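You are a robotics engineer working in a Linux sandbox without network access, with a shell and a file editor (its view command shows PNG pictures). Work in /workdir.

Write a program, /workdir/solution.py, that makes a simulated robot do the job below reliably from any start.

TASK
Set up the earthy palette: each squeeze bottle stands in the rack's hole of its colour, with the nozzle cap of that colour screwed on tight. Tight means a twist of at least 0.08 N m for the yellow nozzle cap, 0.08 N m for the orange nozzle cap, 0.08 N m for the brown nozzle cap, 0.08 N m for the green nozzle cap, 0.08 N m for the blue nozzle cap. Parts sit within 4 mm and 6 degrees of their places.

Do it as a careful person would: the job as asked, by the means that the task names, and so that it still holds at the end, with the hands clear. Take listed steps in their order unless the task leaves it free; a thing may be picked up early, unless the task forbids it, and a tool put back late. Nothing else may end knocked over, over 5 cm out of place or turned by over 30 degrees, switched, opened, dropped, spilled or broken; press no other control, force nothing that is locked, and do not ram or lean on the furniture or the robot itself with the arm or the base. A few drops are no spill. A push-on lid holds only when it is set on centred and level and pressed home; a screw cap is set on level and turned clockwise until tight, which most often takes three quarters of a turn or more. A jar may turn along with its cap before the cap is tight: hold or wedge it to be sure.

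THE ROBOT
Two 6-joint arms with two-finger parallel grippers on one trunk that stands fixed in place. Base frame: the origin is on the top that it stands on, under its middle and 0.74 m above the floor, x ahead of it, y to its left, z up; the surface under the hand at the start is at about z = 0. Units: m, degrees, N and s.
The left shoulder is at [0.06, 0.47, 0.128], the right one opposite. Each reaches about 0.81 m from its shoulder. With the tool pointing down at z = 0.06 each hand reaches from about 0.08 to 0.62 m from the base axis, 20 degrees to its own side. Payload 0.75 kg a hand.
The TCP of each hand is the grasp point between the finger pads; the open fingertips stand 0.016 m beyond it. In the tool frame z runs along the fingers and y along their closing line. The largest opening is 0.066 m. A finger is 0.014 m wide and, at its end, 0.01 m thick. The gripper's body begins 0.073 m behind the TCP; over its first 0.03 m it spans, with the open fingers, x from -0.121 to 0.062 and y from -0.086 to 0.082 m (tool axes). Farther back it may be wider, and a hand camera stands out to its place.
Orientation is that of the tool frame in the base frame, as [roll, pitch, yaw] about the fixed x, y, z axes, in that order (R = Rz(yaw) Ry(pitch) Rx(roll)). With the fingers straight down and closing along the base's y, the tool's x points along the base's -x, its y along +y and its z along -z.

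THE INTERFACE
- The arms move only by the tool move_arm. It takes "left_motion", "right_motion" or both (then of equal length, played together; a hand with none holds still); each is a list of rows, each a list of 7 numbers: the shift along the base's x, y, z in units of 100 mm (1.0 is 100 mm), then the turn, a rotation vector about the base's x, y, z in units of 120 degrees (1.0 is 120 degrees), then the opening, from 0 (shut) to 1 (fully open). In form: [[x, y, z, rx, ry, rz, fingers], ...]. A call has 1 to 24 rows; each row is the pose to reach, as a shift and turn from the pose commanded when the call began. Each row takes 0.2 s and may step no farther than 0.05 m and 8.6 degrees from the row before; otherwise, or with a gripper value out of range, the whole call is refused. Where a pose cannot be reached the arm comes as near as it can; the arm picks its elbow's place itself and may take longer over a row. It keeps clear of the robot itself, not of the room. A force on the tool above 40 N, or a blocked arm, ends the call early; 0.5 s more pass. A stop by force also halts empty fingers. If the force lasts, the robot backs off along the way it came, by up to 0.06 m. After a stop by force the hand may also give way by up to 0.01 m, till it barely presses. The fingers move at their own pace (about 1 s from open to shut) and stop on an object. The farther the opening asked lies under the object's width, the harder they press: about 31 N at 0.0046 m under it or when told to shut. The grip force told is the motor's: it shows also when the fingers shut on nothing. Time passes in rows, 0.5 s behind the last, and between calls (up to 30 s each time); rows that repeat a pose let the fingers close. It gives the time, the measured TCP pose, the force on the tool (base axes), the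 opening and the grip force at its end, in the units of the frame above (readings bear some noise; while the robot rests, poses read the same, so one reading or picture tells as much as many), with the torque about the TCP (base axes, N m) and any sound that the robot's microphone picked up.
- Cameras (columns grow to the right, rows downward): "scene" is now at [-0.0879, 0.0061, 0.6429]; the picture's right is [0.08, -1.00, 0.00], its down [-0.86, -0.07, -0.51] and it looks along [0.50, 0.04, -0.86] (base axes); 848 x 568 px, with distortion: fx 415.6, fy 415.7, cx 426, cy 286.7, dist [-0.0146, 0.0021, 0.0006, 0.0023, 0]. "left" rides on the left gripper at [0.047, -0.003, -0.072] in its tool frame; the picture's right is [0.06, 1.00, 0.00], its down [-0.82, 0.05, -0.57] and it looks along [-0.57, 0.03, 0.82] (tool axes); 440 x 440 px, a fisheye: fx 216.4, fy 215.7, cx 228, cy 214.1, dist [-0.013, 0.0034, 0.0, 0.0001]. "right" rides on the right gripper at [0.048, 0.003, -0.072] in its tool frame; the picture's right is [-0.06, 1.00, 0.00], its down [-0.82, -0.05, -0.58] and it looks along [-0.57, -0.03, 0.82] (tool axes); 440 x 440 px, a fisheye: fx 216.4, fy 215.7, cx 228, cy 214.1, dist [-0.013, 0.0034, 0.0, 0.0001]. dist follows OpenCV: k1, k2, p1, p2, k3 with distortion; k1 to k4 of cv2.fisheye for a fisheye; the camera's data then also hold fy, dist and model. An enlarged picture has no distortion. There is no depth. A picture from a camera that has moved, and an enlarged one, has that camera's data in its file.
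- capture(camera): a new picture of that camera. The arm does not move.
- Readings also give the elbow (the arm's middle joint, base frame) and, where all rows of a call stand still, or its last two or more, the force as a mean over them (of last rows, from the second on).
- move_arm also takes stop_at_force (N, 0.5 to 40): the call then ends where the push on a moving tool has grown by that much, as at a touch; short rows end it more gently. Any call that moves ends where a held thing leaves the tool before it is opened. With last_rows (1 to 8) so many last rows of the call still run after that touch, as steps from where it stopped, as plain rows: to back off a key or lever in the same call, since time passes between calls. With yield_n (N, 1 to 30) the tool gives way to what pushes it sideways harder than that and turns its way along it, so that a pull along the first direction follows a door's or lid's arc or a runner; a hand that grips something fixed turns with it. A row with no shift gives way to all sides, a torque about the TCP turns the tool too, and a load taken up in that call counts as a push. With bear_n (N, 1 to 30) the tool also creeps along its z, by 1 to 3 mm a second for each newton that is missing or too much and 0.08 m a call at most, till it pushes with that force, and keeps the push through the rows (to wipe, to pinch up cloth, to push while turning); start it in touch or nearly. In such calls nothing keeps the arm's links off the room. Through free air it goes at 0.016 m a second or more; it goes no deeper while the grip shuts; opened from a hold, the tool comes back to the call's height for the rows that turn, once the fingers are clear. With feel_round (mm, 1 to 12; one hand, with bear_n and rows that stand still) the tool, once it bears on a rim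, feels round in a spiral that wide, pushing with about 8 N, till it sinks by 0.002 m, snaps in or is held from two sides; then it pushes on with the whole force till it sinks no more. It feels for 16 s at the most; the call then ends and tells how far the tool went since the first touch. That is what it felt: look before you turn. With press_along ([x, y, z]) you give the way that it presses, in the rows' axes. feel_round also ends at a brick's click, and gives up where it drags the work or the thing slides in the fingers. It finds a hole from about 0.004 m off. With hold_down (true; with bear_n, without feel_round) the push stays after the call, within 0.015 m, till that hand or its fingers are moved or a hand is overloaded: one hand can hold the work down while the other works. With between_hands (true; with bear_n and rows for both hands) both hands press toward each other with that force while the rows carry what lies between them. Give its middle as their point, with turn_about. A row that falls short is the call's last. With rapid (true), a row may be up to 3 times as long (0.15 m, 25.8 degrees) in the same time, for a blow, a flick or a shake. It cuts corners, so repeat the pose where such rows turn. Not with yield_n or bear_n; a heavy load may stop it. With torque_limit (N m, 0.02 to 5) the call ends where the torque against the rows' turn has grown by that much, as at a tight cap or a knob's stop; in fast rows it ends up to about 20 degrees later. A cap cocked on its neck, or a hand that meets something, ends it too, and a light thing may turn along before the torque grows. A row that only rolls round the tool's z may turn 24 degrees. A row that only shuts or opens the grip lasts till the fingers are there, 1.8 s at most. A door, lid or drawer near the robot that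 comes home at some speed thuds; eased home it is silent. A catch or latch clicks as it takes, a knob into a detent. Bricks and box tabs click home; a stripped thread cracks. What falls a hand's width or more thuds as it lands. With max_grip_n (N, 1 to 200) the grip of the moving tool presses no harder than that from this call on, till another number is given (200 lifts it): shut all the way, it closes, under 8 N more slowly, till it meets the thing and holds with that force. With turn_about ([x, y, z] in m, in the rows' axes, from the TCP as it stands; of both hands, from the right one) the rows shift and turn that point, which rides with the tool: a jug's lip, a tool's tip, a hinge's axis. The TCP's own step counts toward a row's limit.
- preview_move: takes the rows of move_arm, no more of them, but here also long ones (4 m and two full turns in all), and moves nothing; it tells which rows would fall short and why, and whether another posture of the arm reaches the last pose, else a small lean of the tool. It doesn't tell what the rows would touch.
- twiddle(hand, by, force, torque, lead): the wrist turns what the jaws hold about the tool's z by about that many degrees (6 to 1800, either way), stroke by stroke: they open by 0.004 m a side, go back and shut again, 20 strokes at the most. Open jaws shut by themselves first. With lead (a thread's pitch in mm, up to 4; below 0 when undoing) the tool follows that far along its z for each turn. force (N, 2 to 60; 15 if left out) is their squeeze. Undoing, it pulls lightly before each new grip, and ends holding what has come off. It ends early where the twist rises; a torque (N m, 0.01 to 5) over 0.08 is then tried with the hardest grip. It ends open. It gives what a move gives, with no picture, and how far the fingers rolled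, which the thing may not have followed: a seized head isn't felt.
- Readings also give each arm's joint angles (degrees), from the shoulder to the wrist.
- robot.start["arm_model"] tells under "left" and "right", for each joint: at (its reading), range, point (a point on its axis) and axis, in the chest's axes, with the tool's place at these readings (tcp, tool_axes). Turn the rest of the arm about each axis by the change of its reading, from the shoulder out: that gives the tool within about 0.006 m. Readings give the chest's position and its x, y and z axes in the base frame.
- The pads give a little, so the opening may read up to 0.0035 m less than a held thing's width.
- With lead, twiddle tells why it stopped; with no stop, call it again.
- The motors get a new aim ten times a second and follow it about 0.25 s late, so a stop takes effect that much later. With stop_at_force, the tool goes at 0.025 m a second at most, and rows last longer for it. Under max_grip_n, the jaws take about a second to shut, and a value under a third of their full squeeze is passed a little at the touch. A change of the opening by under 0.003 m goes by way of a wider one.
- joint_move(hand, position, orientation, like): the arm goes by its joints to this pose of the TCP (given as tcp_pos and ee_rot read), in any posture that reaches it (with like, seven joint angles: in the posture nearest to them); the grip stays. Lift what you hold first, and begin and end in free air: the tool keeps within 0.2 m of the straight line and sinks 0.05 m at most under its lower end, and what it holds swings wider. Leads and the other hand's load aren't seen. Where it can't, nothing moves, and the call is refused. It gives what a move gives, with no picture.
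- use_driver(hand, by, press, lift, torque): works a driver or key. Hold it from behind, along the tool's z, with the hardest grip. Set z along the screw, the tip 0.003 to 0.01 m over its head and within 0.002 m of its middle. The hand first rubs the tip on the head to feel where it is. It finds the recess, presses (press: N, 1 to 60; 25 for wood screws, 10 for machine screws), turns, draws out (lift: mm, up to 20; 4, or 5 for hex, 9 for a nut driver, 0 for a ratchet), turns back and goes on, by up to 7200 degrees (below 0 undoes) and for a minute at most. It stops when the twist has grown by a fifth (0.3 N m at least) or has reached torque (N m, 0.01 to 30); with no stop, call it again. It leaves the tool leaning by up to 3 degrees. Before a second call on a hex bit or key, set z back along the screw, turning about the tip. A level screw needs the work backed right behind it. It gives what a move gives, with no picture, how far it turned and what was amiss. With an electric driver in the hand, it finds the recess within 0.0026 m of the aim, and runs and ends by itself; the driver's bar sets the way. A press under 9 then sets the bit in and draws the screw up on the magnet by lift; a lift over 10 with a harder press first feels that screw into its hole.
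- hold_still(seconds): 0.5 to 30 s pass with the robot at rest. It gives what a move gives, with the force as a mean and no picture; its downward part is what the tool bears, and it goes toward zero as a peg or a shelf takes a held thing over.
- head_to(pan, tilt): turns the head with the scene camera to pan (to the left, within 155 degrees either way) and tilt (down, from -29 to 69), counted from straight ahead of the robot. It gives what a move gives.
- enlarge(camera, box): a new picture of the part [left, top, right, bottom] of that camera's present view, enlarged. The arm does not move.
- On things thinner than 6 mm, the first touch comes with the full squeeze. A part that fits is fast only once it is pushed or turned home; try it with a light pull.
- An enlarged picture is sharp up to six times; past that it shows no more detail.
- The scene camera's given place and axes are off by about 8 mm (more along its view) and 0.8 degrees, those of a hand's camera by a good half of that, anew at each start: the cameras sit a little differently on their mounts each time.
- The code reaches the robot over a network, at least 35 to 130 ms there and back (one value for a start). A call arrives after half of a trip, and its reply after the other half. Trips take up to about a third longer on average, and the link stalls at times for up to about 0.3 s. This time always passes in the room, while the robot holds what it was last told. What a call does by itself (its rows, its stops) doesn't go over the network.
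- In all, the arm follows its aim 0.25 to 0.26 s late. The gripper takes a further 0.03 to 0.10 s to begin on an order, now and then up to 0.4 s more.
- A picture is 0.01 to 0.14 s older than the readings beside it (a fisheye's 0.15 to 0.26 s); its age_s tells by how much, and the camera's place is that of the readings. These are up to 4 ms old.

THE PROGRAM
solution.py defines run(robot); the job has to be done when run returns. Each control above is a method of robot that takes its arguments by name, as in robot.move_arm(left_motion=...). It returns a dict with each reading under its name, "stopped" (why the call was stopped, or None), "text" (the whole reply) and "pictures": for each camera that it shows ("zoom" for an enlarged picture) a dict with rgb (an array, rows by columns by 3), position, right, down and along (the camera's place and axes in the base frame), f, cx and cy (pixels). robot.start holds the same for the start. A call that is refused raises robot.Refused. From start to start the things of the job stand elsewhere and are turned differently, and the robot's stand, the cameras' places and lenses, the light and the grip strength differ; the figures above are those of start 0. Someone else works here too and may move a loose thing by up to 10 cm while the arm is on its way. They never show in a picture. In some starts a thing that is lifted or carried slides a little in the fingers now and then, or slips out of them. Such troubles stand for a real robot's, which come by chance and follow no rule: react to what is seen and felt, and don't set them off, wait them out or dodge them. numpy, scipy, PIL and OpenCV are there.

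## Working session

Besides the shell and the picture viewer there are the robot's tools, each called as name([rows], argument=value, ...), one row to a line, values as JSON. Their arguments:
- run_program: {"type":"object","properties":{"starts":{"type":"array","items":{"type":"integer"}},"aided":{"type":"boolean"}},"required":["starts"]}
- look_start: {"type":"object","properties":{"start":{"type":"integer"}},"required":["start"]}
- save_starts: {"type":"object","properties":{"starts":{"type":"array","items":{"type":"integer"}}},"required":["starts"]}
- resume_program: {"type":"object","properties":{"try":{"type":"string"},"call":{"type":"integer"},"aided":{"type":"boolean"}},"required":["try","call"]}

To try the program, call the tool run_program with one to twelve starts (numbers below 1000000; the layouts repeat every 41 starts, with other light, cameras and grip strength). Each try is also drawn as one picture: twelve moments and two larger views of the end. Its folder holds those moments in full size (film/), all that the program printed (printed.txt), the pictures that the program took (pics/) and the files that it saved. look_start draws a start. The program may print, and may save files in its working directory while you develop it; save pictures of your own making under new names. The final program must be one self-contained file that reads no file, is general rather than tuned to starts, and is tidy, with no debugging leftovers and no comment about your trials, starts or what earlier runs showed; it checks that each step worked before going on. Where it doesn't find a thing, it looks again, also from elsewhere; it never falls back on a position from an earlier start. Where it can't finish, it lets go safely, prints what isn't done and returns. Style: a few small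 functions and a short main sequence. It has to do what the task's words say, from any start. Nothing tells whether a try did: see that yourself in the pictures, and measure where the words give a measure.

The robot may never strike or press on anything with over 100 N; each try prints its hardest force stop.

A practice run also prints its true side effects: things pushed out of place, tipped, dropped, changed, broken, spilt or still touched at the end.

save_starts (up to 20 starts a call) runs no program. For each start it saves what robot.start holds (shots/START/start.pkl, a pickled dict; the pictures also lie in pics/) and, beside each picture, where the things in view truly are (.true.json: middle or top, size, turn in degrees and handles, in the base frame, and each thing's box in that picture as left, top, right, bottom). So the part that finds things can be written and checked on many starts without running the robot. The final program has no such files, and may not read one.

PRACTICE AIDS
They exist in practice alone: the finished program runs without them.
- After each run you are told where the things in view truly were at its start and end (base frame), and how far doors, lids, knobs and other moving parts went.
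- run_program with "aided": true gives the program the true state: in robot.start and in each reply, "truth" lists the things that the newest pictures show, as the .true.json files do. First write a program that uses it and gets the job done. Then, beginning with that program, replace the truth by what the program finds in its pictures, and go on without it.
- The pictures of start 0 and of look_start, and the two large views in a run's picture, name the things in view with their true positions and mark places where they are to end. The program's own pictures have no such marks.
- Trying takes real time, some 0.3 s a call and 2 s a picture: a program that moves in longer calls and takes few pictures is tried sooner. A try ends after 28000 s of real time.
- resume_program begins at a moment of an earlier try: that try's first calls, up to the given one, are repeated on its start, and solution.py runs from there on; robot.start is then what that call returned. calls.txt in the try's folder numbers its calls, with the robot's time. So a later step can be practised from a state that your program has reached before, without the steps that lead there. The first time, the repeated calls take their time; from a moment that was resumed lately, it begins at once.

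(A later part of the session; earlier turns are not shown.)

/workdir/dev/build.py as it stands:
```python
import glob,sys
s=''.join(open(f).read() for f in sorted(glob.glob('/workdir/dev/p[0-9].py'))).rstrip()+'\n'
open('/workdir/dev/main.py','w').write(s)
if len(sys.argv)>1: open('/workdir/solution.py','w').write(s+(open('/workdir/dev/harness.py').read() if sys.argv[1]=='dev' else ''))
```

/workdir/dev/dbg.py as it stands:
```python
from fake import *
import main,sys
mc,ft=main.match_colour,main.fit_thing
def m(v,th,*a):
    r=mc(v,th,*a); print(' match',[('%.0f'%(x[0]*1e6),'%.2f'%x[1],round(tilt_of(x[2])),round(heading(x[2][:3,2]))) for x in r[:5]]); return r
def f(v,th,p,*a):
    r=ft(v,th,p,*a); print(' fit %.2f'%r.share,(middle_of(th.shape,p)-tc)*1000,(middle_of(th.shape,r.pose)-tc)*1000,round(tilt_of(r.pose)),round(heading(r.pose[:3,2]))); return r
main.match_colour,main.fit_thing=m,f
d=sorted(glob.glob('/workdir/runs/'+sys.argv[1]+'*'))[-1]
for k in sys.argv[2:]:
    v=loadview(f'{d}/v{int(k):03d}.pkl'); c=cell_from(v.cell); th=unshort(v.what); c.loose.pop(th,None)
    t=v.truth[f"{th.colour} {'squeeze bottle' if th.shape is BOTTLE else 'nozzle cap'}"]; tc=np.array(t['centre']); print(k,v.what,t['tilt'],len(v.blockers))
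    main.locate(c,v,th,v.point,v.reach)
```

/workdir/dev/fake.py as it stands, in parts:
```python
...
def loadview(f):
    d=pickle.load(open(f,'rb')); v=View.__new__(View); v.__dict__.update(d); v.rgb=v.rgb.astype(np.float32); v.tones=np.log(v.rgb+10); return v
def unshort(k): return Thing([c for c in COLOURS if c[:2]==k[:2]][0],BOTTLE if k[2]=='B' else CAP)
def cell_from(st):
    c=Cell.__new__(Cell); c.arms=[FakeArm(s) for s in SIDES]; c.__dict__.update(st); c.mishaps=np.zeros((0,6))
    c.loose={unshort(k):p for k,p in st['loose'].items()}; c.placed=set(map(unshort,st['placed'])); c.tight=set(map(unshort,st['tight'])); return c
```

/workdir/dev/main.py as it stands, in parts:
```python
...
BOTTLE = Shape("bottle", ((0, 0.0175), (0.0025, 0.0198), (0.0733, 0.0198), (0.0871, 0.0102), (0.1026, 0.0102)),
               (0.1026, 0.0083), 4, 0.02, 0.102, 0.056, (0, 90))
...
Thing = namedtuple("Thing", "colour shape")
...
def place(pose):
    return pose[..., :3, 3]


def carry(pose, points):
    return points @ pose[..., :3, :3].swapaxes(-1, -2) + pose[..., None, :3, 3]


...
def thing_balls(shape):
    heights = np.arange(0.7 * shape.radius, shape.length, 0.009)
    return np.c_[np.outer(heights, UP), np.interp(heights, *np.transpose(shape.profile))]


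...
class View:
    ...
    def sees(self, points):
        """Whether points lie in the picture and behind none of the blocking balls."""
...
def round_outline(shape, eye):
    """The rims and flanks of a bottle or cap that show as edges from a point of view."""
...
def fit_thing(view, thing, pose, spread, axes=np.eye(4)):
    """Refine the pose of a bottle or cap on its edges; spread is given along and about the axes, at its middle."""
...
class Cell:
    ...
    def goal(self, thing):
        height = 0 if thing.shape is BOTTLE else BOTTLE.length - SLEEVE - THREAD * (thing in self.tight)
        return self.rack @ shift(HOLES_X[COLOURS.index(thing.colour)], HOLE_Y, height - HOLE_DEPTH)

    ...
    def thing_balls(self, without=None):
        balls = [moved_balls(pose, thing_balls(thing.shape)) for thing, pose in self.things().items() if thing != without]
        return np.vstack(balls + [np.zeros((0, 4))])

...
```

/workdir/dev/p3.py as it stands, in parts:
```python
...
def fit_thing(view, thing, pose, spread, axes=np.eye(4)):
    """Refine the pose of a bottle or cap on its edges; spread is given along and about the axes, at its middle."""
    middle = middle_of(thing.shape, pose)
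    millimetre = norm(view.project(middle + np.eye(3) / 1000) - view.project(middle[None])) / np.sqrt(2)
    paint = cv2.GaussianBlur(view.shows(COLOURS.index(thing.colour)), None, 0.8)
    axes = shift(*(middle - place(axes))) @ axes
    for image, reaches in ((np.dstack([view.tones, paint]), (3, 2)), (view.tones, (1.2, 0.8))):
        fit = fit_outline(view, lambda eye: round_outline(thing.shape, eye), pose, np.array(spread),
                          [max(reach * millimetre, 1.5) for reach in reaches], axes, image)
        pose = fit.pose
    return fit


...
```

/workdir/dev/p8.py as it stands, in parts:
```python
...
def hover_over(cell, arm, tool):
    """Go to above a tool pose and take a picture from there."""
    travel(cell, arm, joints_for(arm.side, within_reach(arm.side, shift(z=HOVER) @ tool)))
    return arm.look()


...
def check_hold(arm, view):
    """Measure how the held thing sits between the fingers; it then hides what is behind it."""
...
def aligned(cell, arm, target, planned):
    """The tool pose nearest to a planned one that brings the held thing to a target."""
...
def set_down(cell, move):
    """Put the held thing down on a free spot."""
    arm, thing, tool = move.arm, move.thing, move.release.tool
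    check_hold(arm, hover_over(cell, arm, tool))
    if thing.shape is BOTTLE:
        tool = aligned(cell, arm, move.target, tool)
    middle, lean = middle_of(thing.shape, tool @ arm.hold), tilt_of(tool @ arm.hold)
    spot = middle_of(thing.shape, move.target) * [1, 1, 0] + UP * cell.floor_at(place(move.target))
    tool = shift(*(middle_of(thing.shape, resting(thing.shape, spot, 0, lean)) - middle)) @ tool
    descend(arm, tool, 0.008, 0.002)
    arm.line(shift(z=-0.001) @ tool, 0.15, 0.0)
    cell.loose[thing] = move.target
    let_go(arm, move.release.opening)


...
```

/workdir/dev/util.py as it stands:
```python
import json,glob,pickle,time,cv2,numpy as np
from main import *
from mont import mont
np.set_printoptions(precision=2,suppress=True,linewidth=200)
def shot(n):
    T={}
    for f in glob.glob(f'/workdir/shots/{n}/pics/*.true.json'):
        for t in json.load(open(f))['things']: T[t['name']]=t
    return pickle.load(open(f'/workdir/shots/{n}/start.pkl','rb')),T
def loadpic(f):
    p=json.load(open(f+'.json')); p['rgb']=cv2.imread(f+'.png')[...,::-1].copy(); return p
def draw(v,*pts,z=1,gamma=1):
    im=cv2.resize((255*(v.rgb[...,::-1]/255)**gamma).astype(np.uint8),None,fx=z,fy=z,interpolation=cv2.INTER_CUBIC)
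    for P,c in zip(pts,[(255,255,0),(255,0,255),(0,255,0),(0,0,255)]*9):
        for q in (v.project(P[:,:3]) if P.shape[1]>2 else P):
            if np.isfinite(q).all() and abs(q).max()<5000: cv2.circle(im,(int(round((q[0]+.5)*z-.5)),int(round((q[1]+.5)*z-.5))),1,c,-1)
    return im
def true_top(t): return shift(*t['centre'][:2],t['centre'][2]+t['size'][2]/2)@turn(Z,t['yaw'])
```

View /workdir/pics/a.png

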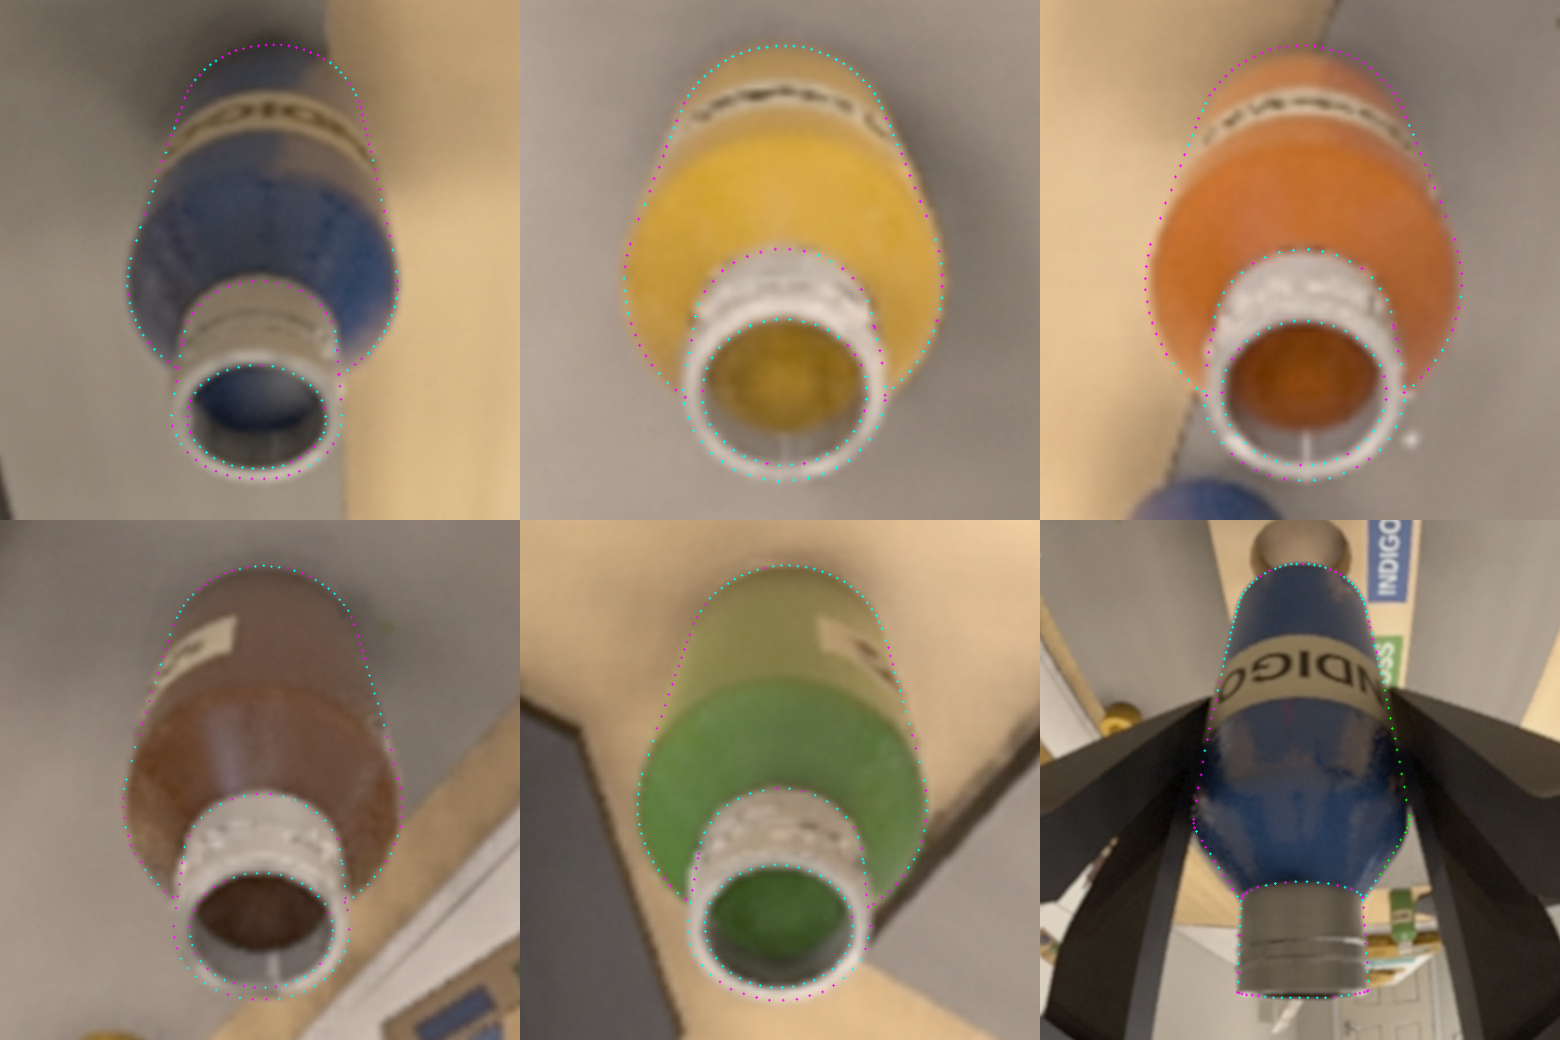

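```bash
cd /workdir/dev; cat > ed.py <<'E'
def sub(f,a,b,n=1):
    f='/workdir/dev/'+f; s=open(f).read(); assert s.count(a)>=1,(f,a); assert n==0 or s.count(a)==1,('many',f,a); open(f,'w').write(s.replace(a,b))
def swap(f,a,b,new):
    f='/workdir/dev/'+f; s=open(f).read(); i=s.index(a); j=s.index(b,i+1) if b else len(s); open(f,'w').write(s[:i]+new+s[j:])
E
python - <<'E'
from ed import *
sub('p3.py',"max(reach * millimetre, 1.5)","max(reach * millimetre, 2)")
sub('p8.py','''    check_hold(arm, hover_over(cell, arm, tool))
    if thing.shape is BOTTLE:
        tool = aligned(cell, arm, move.target, tool)
''','''    check_hold(arm, hover_over(cell, arm, tool))
    if thing.shape is BOTTLE:
        tool = aligned(cell, arm, move.target, tool)
''')
E
python build.py dev; export OMP_NUM_THREADS=1; python dbg.py 028 37 31 34 14 16 24| grep -v match; python - <<'E'
import sys; sys.path.insert(0,'/workdir/dev')
from fake import *
for n in range(30):
    st,T=shot(n); print(n,' '.join(k[:2]+('B' if 'sque' in k else 'C')+str(t['tilt']) for k,t in T.items() if t.get('tilt') and ('sque' in k or 'nozz' in k)),'rack',np.round(T['paint bottle rack']['centre'][:2],2),round(T['paint bottle rack']['yaw']), sum('sque' in k or 'nozz' in k for k in T))
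E
```

```text
37 blB 0 93
 fit 0.45 [-1.48 -3.48  0.  ] [-1.38 -3.72  1.41] 1 -89
31 orB 0 93
 fit 0.69 [ 0.46 -1.91  0.  ] [ 0.19 -1.46  1.21] 0 -8
34 brB 0 93
 fit 0.69 [ 1.75 -3.06 -0.  ] [ 1.07 -2.8   0.3 ] 0 -34
14 yeB 0 0
 fit 0.87 [-0.91 -3.53 -0.  ] [-0.31 -3.05 -0.37] 0 -135
 fit 0.48 [ 26.46  14.09 -31.2 ] [ 25.46  13.88 -31.26] 92 33
 fit 0.31 [ 24.2   17.38 -31.2 ] [ 24.52  16.92 -32.93] 92 39
16 brB 0 20
 fit 0.77 [-1.05 -3.49 -0.  ] [-2.76 -3.64  1.51] 0 17
 fit 0.39 [ 29.68   3.4  -31.2 ] [ 29.63   2.27 -31.35] 92 12
 fit 0.21 [  0.91  -4.06 -31.2 ] [ -0.92  -3.7  -29.88] 91 -167
24 blC 0 60
 fit 0.94 [-2.17 -3.79  0.  ] [-2.31 -3.14  0.95] 0 71
 fit 0.50 [  4.66  -8.99 -12.67] [  4.45 -11.13 -14.97] 112 -50
 fit 0.52 [  1.56 -11.53 -12.67] [  4.06 -11.1  -14.59] 112 -51
 fit 0.42 [  5.24 -11.27  -8.8 ] [  4.6  -10.74  -9.2 ] 92 -48
0 brB90 rack [0.29 0.05] -89 10
1 orB90 rack [ 0.3 -0. ] -90 10
2 blB90 rack [0.24 0.14] 178 10
3 yeB90 orB90 grB90 brC90 rack [0.32 0.03] 134 10
4 brB90 yeC113 rack [ 0.28 -0.04] 104 10
5  rack [0.24 0.01] -91 10
6 brB90 grB90 yeC113 rack [ 0.33 -0.07] -102 10
7  rack [ 0.31 -0.03] -112 10
8 yeB90 yeC113 brC113 rack [0.3  0.02] 46 10
9 grB90 rack [ 0.29 -0.01] -89 10
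10 blB90 rack [ 0.34 -0.03] -79 10
11 yeC113 rack [ 0.35 -0.05] -90 10
12 grB90 rack [ 0.33 -0.01] -89 10
13 orB90 brB90 yeC90 rack [ 0.3 -0. ] -90 10
14 yeB90 blB90 brC113 grC113 blC90 rack [0.34 0.14] -75 10
15  rack [ 0.29 -0.02] -91 10
16 orB90 blB90 rack [0.18 0.05] 78 10
17 grB90 brC113 grC113 rack [ 0.3 -0. ] -90 10
18 orB90 brB90 rack [ 0.27 -0.07] -101 10
19 blB90 blC113 rack [0.24 0.18] 2 10
20 orC113 rack [ 0.31 -0.05] -102 10
21 blB90 rack [0.35 0.01] 93 10
22 blB90 brC113 rack [ 0.35 -0.05] -90 10
23 yeB90 rack [ 0.32 -0.03] 97 10
24 brB90 brC113 rack [0.34 0.  ] -90 10
25  rack [0.33 0.06] 104 10
26  rack [0.36 0.09] 95 10
27  rack [ 0.3  -0.08] -89 10
28 grB90 rack [ 0.28 -0.03] 87 10
29 grB90 rack [0.34 0.01] 83 10
```

run_program(starts=[0,5,7,11,27], aided=true)

```text
start 0: the program ran to its end; ended at 556 s after 283 calls; force stops 1, the hardest at 40 N; side effects: pb blue cap is still touched; picture: runs/030_start0/film.png
truly, at the start (base frame, m): paint bottle rack middle [0.291, 0.047, 0.031], turned -89.0 degrees; yellow squeeze bottle middle [0.273, 0.299, 0.065], turned -119.0 degrees; orange squeeze bottle middle [0.393, 0.288, 0.065], turned 68.0 degrees; brown squeeze bottle middle [0.517, 0.376, 0.02], turned 90.0 degrees; green squeeze bottle middle [0.206, 0.216, 0.065], turned 15.0 degrees; blue squeeze bottle middle [0.368, 0.18, 0.065], turned 107.0 degrees; yellow nozzle cap middle [0.149, -0.286, 0.037], turned -125.0 degrees; orange nozzle cap middle [0.399, -0.082, 0.037], turned -39.0 degrees; brown nozzle cap middle [0.386, 0.096, 0.037], turned -14.0 degrees; green nozzle cap middle [0.346, -0.32, 0.037], turned -178.0 degrees; blue nozzle cap middle [0.431, -0.312, 0.037], turned -121.0 degrees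; bottle work board middle [0.298, 0.047, 0.007], turned -89.0 degrees; palette leaflet middle [0.573, 0.029, 0.133], turned -89.0 degrees
truly, at the end (base frame, m): paint bottle rack middle [0.291, 0.047, 0.031], turned -89.0 degrees; yellow squeeze bottle middle [0.295, 0.175, 0.073], turned 153.0 degrees; orange squeeze bottle middle [0.297, 0.111, 0.073], turned 39.0 degrees; brown squeeze bottle middle [0.297, 0.047, 0.073], turned -140.0 degrees; green squeeze bottle middle [0.299, -0.017, 0.073], turned 47.0 degrees; blue squeeze bottle middle [0.299, -0.082, 0.073], turned 123.0 degrees; yellow nozzle cap middle [0.149, -0.286, 0.037], turned -125.0 degrees; orange nozzle cap middle [0.399, -0.082, 0.037], turned -39.0 degrees; brown nozzle cap middle [0.386, 0.096, 0.037], turned -14.0 degrees; green nozzle cap middle [0.346, -0.32, 0.037], turned -178.0 degrees; blue nozzle cap middle [0.301, -0.081, 0.211], turned -74.0 degrees; bottle work board middle [0.298, 0.047, 0.007], turned -89.0 degrees; palette leaflet middle [0.573, 0.029, 0.133], turned -89.0 degrees
Setback: the left arm was stopped: stopped in row 4 (left hand): the force on the tool passed its limit at 40 N (the readings are from after the stop); the commanded pose is now the measured one
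Setback: the fingers did not close on the brown bottle
Setback: the blue bottle is not seen in its hole
Setback: the blue bottle is not seen in its hole
Setback: the blue bottle is not seen in its hole
Setback: the blue bottle is not seen in its hole
CRASH    ~~~^^^^^^^^^^^^
  File "solution.py", line 1335, in run
    recover(cell)
    ~~~~~~~^^^^^^
  File "solution.py", line 1397, in outer
    before(*a, **k)
    ~~~~~~^^^^^^^^^
  File "solution.py", line 1454, in on_recover
    raise RuntimeError("too many setbacks")
RuntimeError: too many setbacks

start 5: the program ran to its end; ended at 532 s after 268 calls; force stops 0; side effects: pb blue cap is still touched; picture: runs/030_start5/film.png
truly, at the start (base frame, m): paint bottle rack middle [0.244, 0.006, 0.031], turned -91.0 degrees; yellow squeeze bottle middle [0.449, 0.309, 0.051], turned 96.0 degrees; orange squeeze bottle middle [0.341, 0.152, 0.065], turned 75.0 degrees; brown squeeze bottle middle [0.117, 0.035, 0.065], turned 59.0 degrees; green squeeze bottle middle [0.116, 0.126, 0.065], turned -161.0 degrees; blue squeeze bottle middle [0.346, 0.218, 0.065], turned 1.0 degrees; yellow nozzle cap middle [0.362, -0.122, 0.037], turned 53.0 degrees; orange nozzle cap middle [0.365, -0.309, 0.037], turned 96.0 degrees; brown nozzle cap middle [0.391, -0.014, 0.037], turned 166.0 degrees; green nozzle cap middle [0.102, -0.203, 0.037], turned -87.0 degrees; blue nozzle cap middle [0.131, -0.115, 0.037], turned -175.0 degrees; bottle work board middle [0.251, 0.006, 0.007], turned -91.0 degrees; palette leaflet middle [0.525, 0.047, 0.133], turned -89.0 degrees
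truly, at the end (base frame, m): paint bottle rack middle [0.244, 0.006, 0.031], turned -91.0 degrees; yellow squeeze bottle middle [0.252, 0.134, 0.073], turned 80.0 degrees; orange squeeze bottle middle [0.252, 0.07, 0.073], turned 104.0 degrees; brown squeeze bottle middle [0.252, 0.005, 0.073], turned 120.0 degrees; green squeeze bottle middle [0.25, -0.058, 0.073], turned -100.0 degrees; blue squeeze bottle middle [0.251, -0.121, 0.073], turned 35.0 degrees; yellow nozzle cap middle [0.362, -0.122, 0.037], turned 53.0 degrees; orange nozzle cap middle [0.365, -0.309, 0.037], turned 96.0 degrees; brown nozzle cap middle [0.391, -0.014, 0.037], turned 166.0 degrees; green nozzle cap middle [0.102, -0.203, 0.037], turned -87.0 degrees; blue nozzle cap middle [0.251, -0.126, 0.214], turned -153.0 degrees; bottle work board middle [0.251, 0.006, 0.007], turned -91.0 degrees; palette leaflet middle [0.525, 0.047, 0.133], turned -89.0 degrees
Setback: the left arm was stopped: stopped in row 5 (left hand): the held thing left the tool; the commanded pose is now the measured one
Setback: the left arm was stopped: stopped in row 6 (left hand): the held thing left the tool; the commanded pose is now the measured one
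Setback: the blue bottle is not seen in its hole
Setback: the blue bottle is not seen in its hole
Setback: the blue bottle is not seen in its hole
Setback: the blue bottle is not seen in its hole
CRASH    ~~~^^^^^^^^^^^^
  File "solution.py", line 1335, in run
    recover(cell)
    ~~~~~~~^^^^^^
  File "solution.py", line 1397, in outer
    before(*a, **k)
    ~~~~~~^^^^^^^^^
  File "solution.py", line 1454, in on_recover
    raise RuntimeError("too many setbacks")
RuntimeError: too many setbacks

start 7: the program ran to its end; ended at 571 s after 301 calls; force stops 0; side effects: pb green cap is still touched; picture: runs/030_start7/film.png
truly, at the start (base frame, m): paint bottle rack middle [0.308, -0.033, 0.031], turned -112.0 degrees; yellow squeeze bottle middle [0.275, 0.18, 0.065], turned -71.0 degrees; orange squeeze bottle middle [0.265, 0.291, 0.065], turned 162.0 degrees; brown squeeze bottle middle [0.182, 0.302, 0.065], turned -10.0 degrees; green squeeze bottle middle [0.357, 0.365, 0.051], turned 73.0 degrees; blue squeeze bottle middle [0.077, 0.204, 0.051], turned 89.0 degrees; yellow nozzle cap middle [0.305, -0.456, 0.023], turned -14.0 degrees; orange nozzle cap middle [0.272, -0.406, 0.037], turned 88.0 degrees; brown nozzle cap middle [0.17, -0.064, 0.037], turned 82.0 degrees; green nozzle cap middle [0.386, -0.413, 0.037], turned -111.0 degrees; blue nozzle cap middle [0.109, -0.165, 0.037], turned -11.0 degrees; bottle work board middle [0.259, -0.052, 0.007], turned -90.0 degrees; palette leaflet middle [0.534, -0.065, 0.133], turned -91.0 degrees
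truly, at the end (base frame, m): paint bottle rack middle [0.308, -0.032, 0.031], turned -112.0 degrees; yellow squeeze bottle middle [0.362, 0.085, 0.073], turned -63.0 degrees; orange squeeze bottle middle [0.339, 0.025, 0.073], turned 170.0 degrees; brown squeeze bottle middle [0.315, -0.035, 0.073], turned 13.0 degrees; green squeeze bottle middle [0.29, -0.095, 0.073], turned 155.0 degrees; blue squeeze bottle middle [0.266, -0.153, 0.073], turned 157.0 degrees; yellow nozzle cap middle [0.305, -0.456, 0.023], turned -14.0 degrees; orange nozzle cap middle [0.272, -0.406, 0.037], turned 88.0 degrees; brown nozzle cap middle [0.17, -0.064, 0.037], turned 82.0 degrees; green nozzle cap middle [0.291, -0.094, 0.211], turned -74.0 degrees; blue nozzle cap middle [0.109, -0.165, 0.037], turned -11.0 degrees; bottle work board middle [0.259, -0.052, 0.007], turned -90.0 degrees; palette leaflet middle [0.534, -0.065, 0.133], turned -91.0 degrees
Setback: the blue bottle is no longer there
Setback: the green bottle is not seen in its hole
Setback: the green bottle is not seen in its hole
Setback: the green bottle is not seen in its hole
Setback: the green bottle is not seen in its hole
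Setback: the green bottle is not seen in its hole
CRASH    ~~~^^^^^^^^^^^^
  File "solution.py", line 1335, in run
    recover(cell)
    ~~~~~~~^^^^^^
  File "solution.py", line 1397, in outer
    before(*a, **k)
    ~~~~~~^^^^^^^^^
  File "solution.py", line 1454, in on_recover
    raise RuntimeError("too many setbacks")
RuntimeError: too many setbacks

start 11: the program ran to its end; ended at 559 s after 294 calls; force stops 1, the hardest at 40 N; side effects: pb blue cap is still touched; picture: runs/030_start11/film.png
truly, at the start (base frame, m): paint bottle rack middle [0.352, -0.052, 0.031], turned -90.0 degrees; yellow squeeze bottle middle [0.368, 0.272, 0.065], turned 180.0 degrees; orange squeeze bottle middle [0.213, -0.133, 0.065], turned 167.0 degrees; brown squeeze bottle middle [0.445, 0.104, 0.065], turned 112.0 degrees; green squeeze bottle middle [0.319, 0.343, 0.051], turned 157.0 degrees; blue squeeze bottle middle [0.212, 0.177, 0.065], turned 167.0 degrees; yellow nozzle cap middle [0.571, -0.351, 0.011], turned 32.0 degrees; orange nozzle cap middle [0.49, -0.072, 0.037], turned 0.0 degrees; brown nozzle cap middle [0.301, -0.38, 0.037], turned 94.0 degrees; green nozzle cap middle [0.251, -0.439, 0.023], turned 54.0 degrees; blue nozzle cap middle [0.264, -0.228, 0.037], turned -91.0 degrees; bottle work board middle [0.359, -0.052, 0.007], turned -90.0 degrees; palette leaflet middle [0.633, -0.03, 0.133], turned -91.0 degrees
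truly, at the end (base frame, m): paint bottle rack middle [0.352, -0.052, 0.031], turned -90.0 degrees; yellow squeeze bottle middle [0.36, 0.075, 0.073], turned 178.0 degrees; orange squeeze bottle middle [0.36, 0.011, 0.073], turned 120.0 degrees; brown squeeze bottle middle [0.359, -0.053, 0.073], turned 161.0 degrees; green squeeze bottle middle [0.359, -0.116, 0.073], turned 52.0 degrees; blue squeeze bottle middle [0.36, -0.18, 0.073], turned -178.0 degrees; yellow nozzle cap middle [0.571, -0.351, 0.011], turned 32.0 degrees; orange nozzle cap middle [0.49, -0.072, 0.037], turned 0.0 degrees; brown nozzle cap middle [0.301, -0.38, 0.037], turned 94.0 degrees; green nozzle cap middle [0.251, -0.439, 0.023], turned 54.0 degrees; blue nozzle cap middle [0.356, -0.179, 0.209], turned -67.0 degrees; bottle work board middle [0.359, -0.052, 0.007], turned -90.0 degrees; palette leaflet middle [0.633, -0.03, 0.133], turned -91.0 degrees; folded yellow t-shirt middle [0.209, 0.739, 0.031], turned -89.0 degrees; folded yellow t-shirt middle [0.201, 0.742, 0.01], turned -91.0 degrees
Setback: the left arm was stopped: stopped in row 2 (left hand): the force on the tool passed its limit at 40 N (the readings are from after the stop); the commanded pose is now the measured one
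Setback: the blue bottle is not seen in its hole
Setback: the blue bottle is not seen in its hole
Setback: the blue bottle is not seen in its hole
Setback: the blue bottle is not seen in its hole
Setback: the blue bottle is not seen in its hole
CRASH    ~~~^^^^^^^^^^^^
  File "solution.py", line 1335, in run
    recover(cell)
    ~~~~~~~^^^^^^
  File "solution.py", line 1397, in outer
    before(*a, **k)
    ~~~~~~^^^^^^^^^
  File "solution.py", line 1454, in on_recover
    raise RuntimeError("too many setbacks")
RuntimeError: too many setbacks

start 27: the program ran to its end; ended at 500 s after 265 calls; force stops 0; side effects: pb green cap is still touched; picture: runs/030_start27/film.png
truly, at the start (base frame, m): paint bottle rack middle [0.298, -0.085, 0.031], turned -89.0 degrees; yellow squeeze bottle middle [0.221, 0.273, 0.065], turned -172.0 degrees; orange squeeze bottle middle [0.303, 0.223, 0.065], turned -90.0 degrees; brown squeeze bottle middle [0.383, -0.011, 0.065], turned -55.0 degrees; green squeeze bottle middle [0.216, -0.047, 0.065], turned -105.0 degrees; blue squeeze bottle middle [0.428, -0.076, 0.065], turned 90.0 degrees; yellow nozzle cap middle [0.452, -0.378, 0.037], turned 99.0 degrees; orange nozzle cap middle [0.33, -0.441, 0.037], turned 124.0 degrees; brown nozzle cap middle [0.394, -0.274, 0.037], turned -117.0 degrees; green nozzle cap middle [0.352, -0.33, 0.037], turned -104.0 degrees; blue nozzle cap middle [0.225, -0.241, 0.037], turned -114.0 degrees; orange tray middle [0.404, 0.797, 0.015], turned -90.0 degrees; folded yellow t-shirt middle [0.159, 0.739, 0.031], turned -89.0 degrees; bottle work board middle [0.305, -0.085, 0.007], turned -89.0 degrees; folded yellow t-shirt middle [0.15, 0.742, 0.01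], turned -91.0 degrees
truly, at the end (base frame, m): paint bottle rack middle [0.298, -0.085, 0.031], turned -89.0 degrees; yellow squeeze bottle middle [0.303, 0.043, 0.073], turned 175.0 degrees; orange squeeze bottle middle [0.303, -0.021, 0.073], turned -73.0 degrees; brown squeeze bottle middle [0.304, -0.086, 0.073], turned -39.0 degrees; green squeeze bottle middle [0.305, -0.15, 0.073], turned -134.0 degrees; blue squeeze bottle middle [0.307, -0.213, 0.073], turned 107.0 degrees; yellow nozzle cap middle [0.452, -0.378, 0.037], turned 99.0 degrees; orange nozzle cap middle [0.33, -0.441, 0.037], turned 124.0 degrees; brown nozzle cap middle [0.394, -0.274, 0.037], turned -117.0 degrees; green nozzle cap middle [0.305, -0.146, 0.207], turned -102.0 degrees; blue nozzle cap middle [0.225, -0.241, 0.037], turned -114.0 degrees; bottle work board middle [0.305, -0.085, 0.007], turned -89.0 degrees; palette leaflet middle [0.577, -0.052, 0.133], turned -90.0 degrees
Setback: the green bottle is not seen in its hole
Setback: the green bottle is not seen in its hole
Setback: the green bottle is not seen in its hole
Setback: the green bottle is not seen in its hole
Setback: the green bottle is not seen in its hole
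Setback: the green bottle is not seen in its hole
CRASH    ~~~^^^^^^^^^^^^
  File "solution.py", line 1335, in run
    recover(cell)
    ~~~~~~~^^^^^^
  File "solution.py", line 1397, in outer
    before(*a, **k)
    ~~~~~~^^^^^^^^^
  File "solution.py", line 1454, in on_recover
    raise RuntimeError("too many setbacks")
RuntimeError: too many setbacks
```

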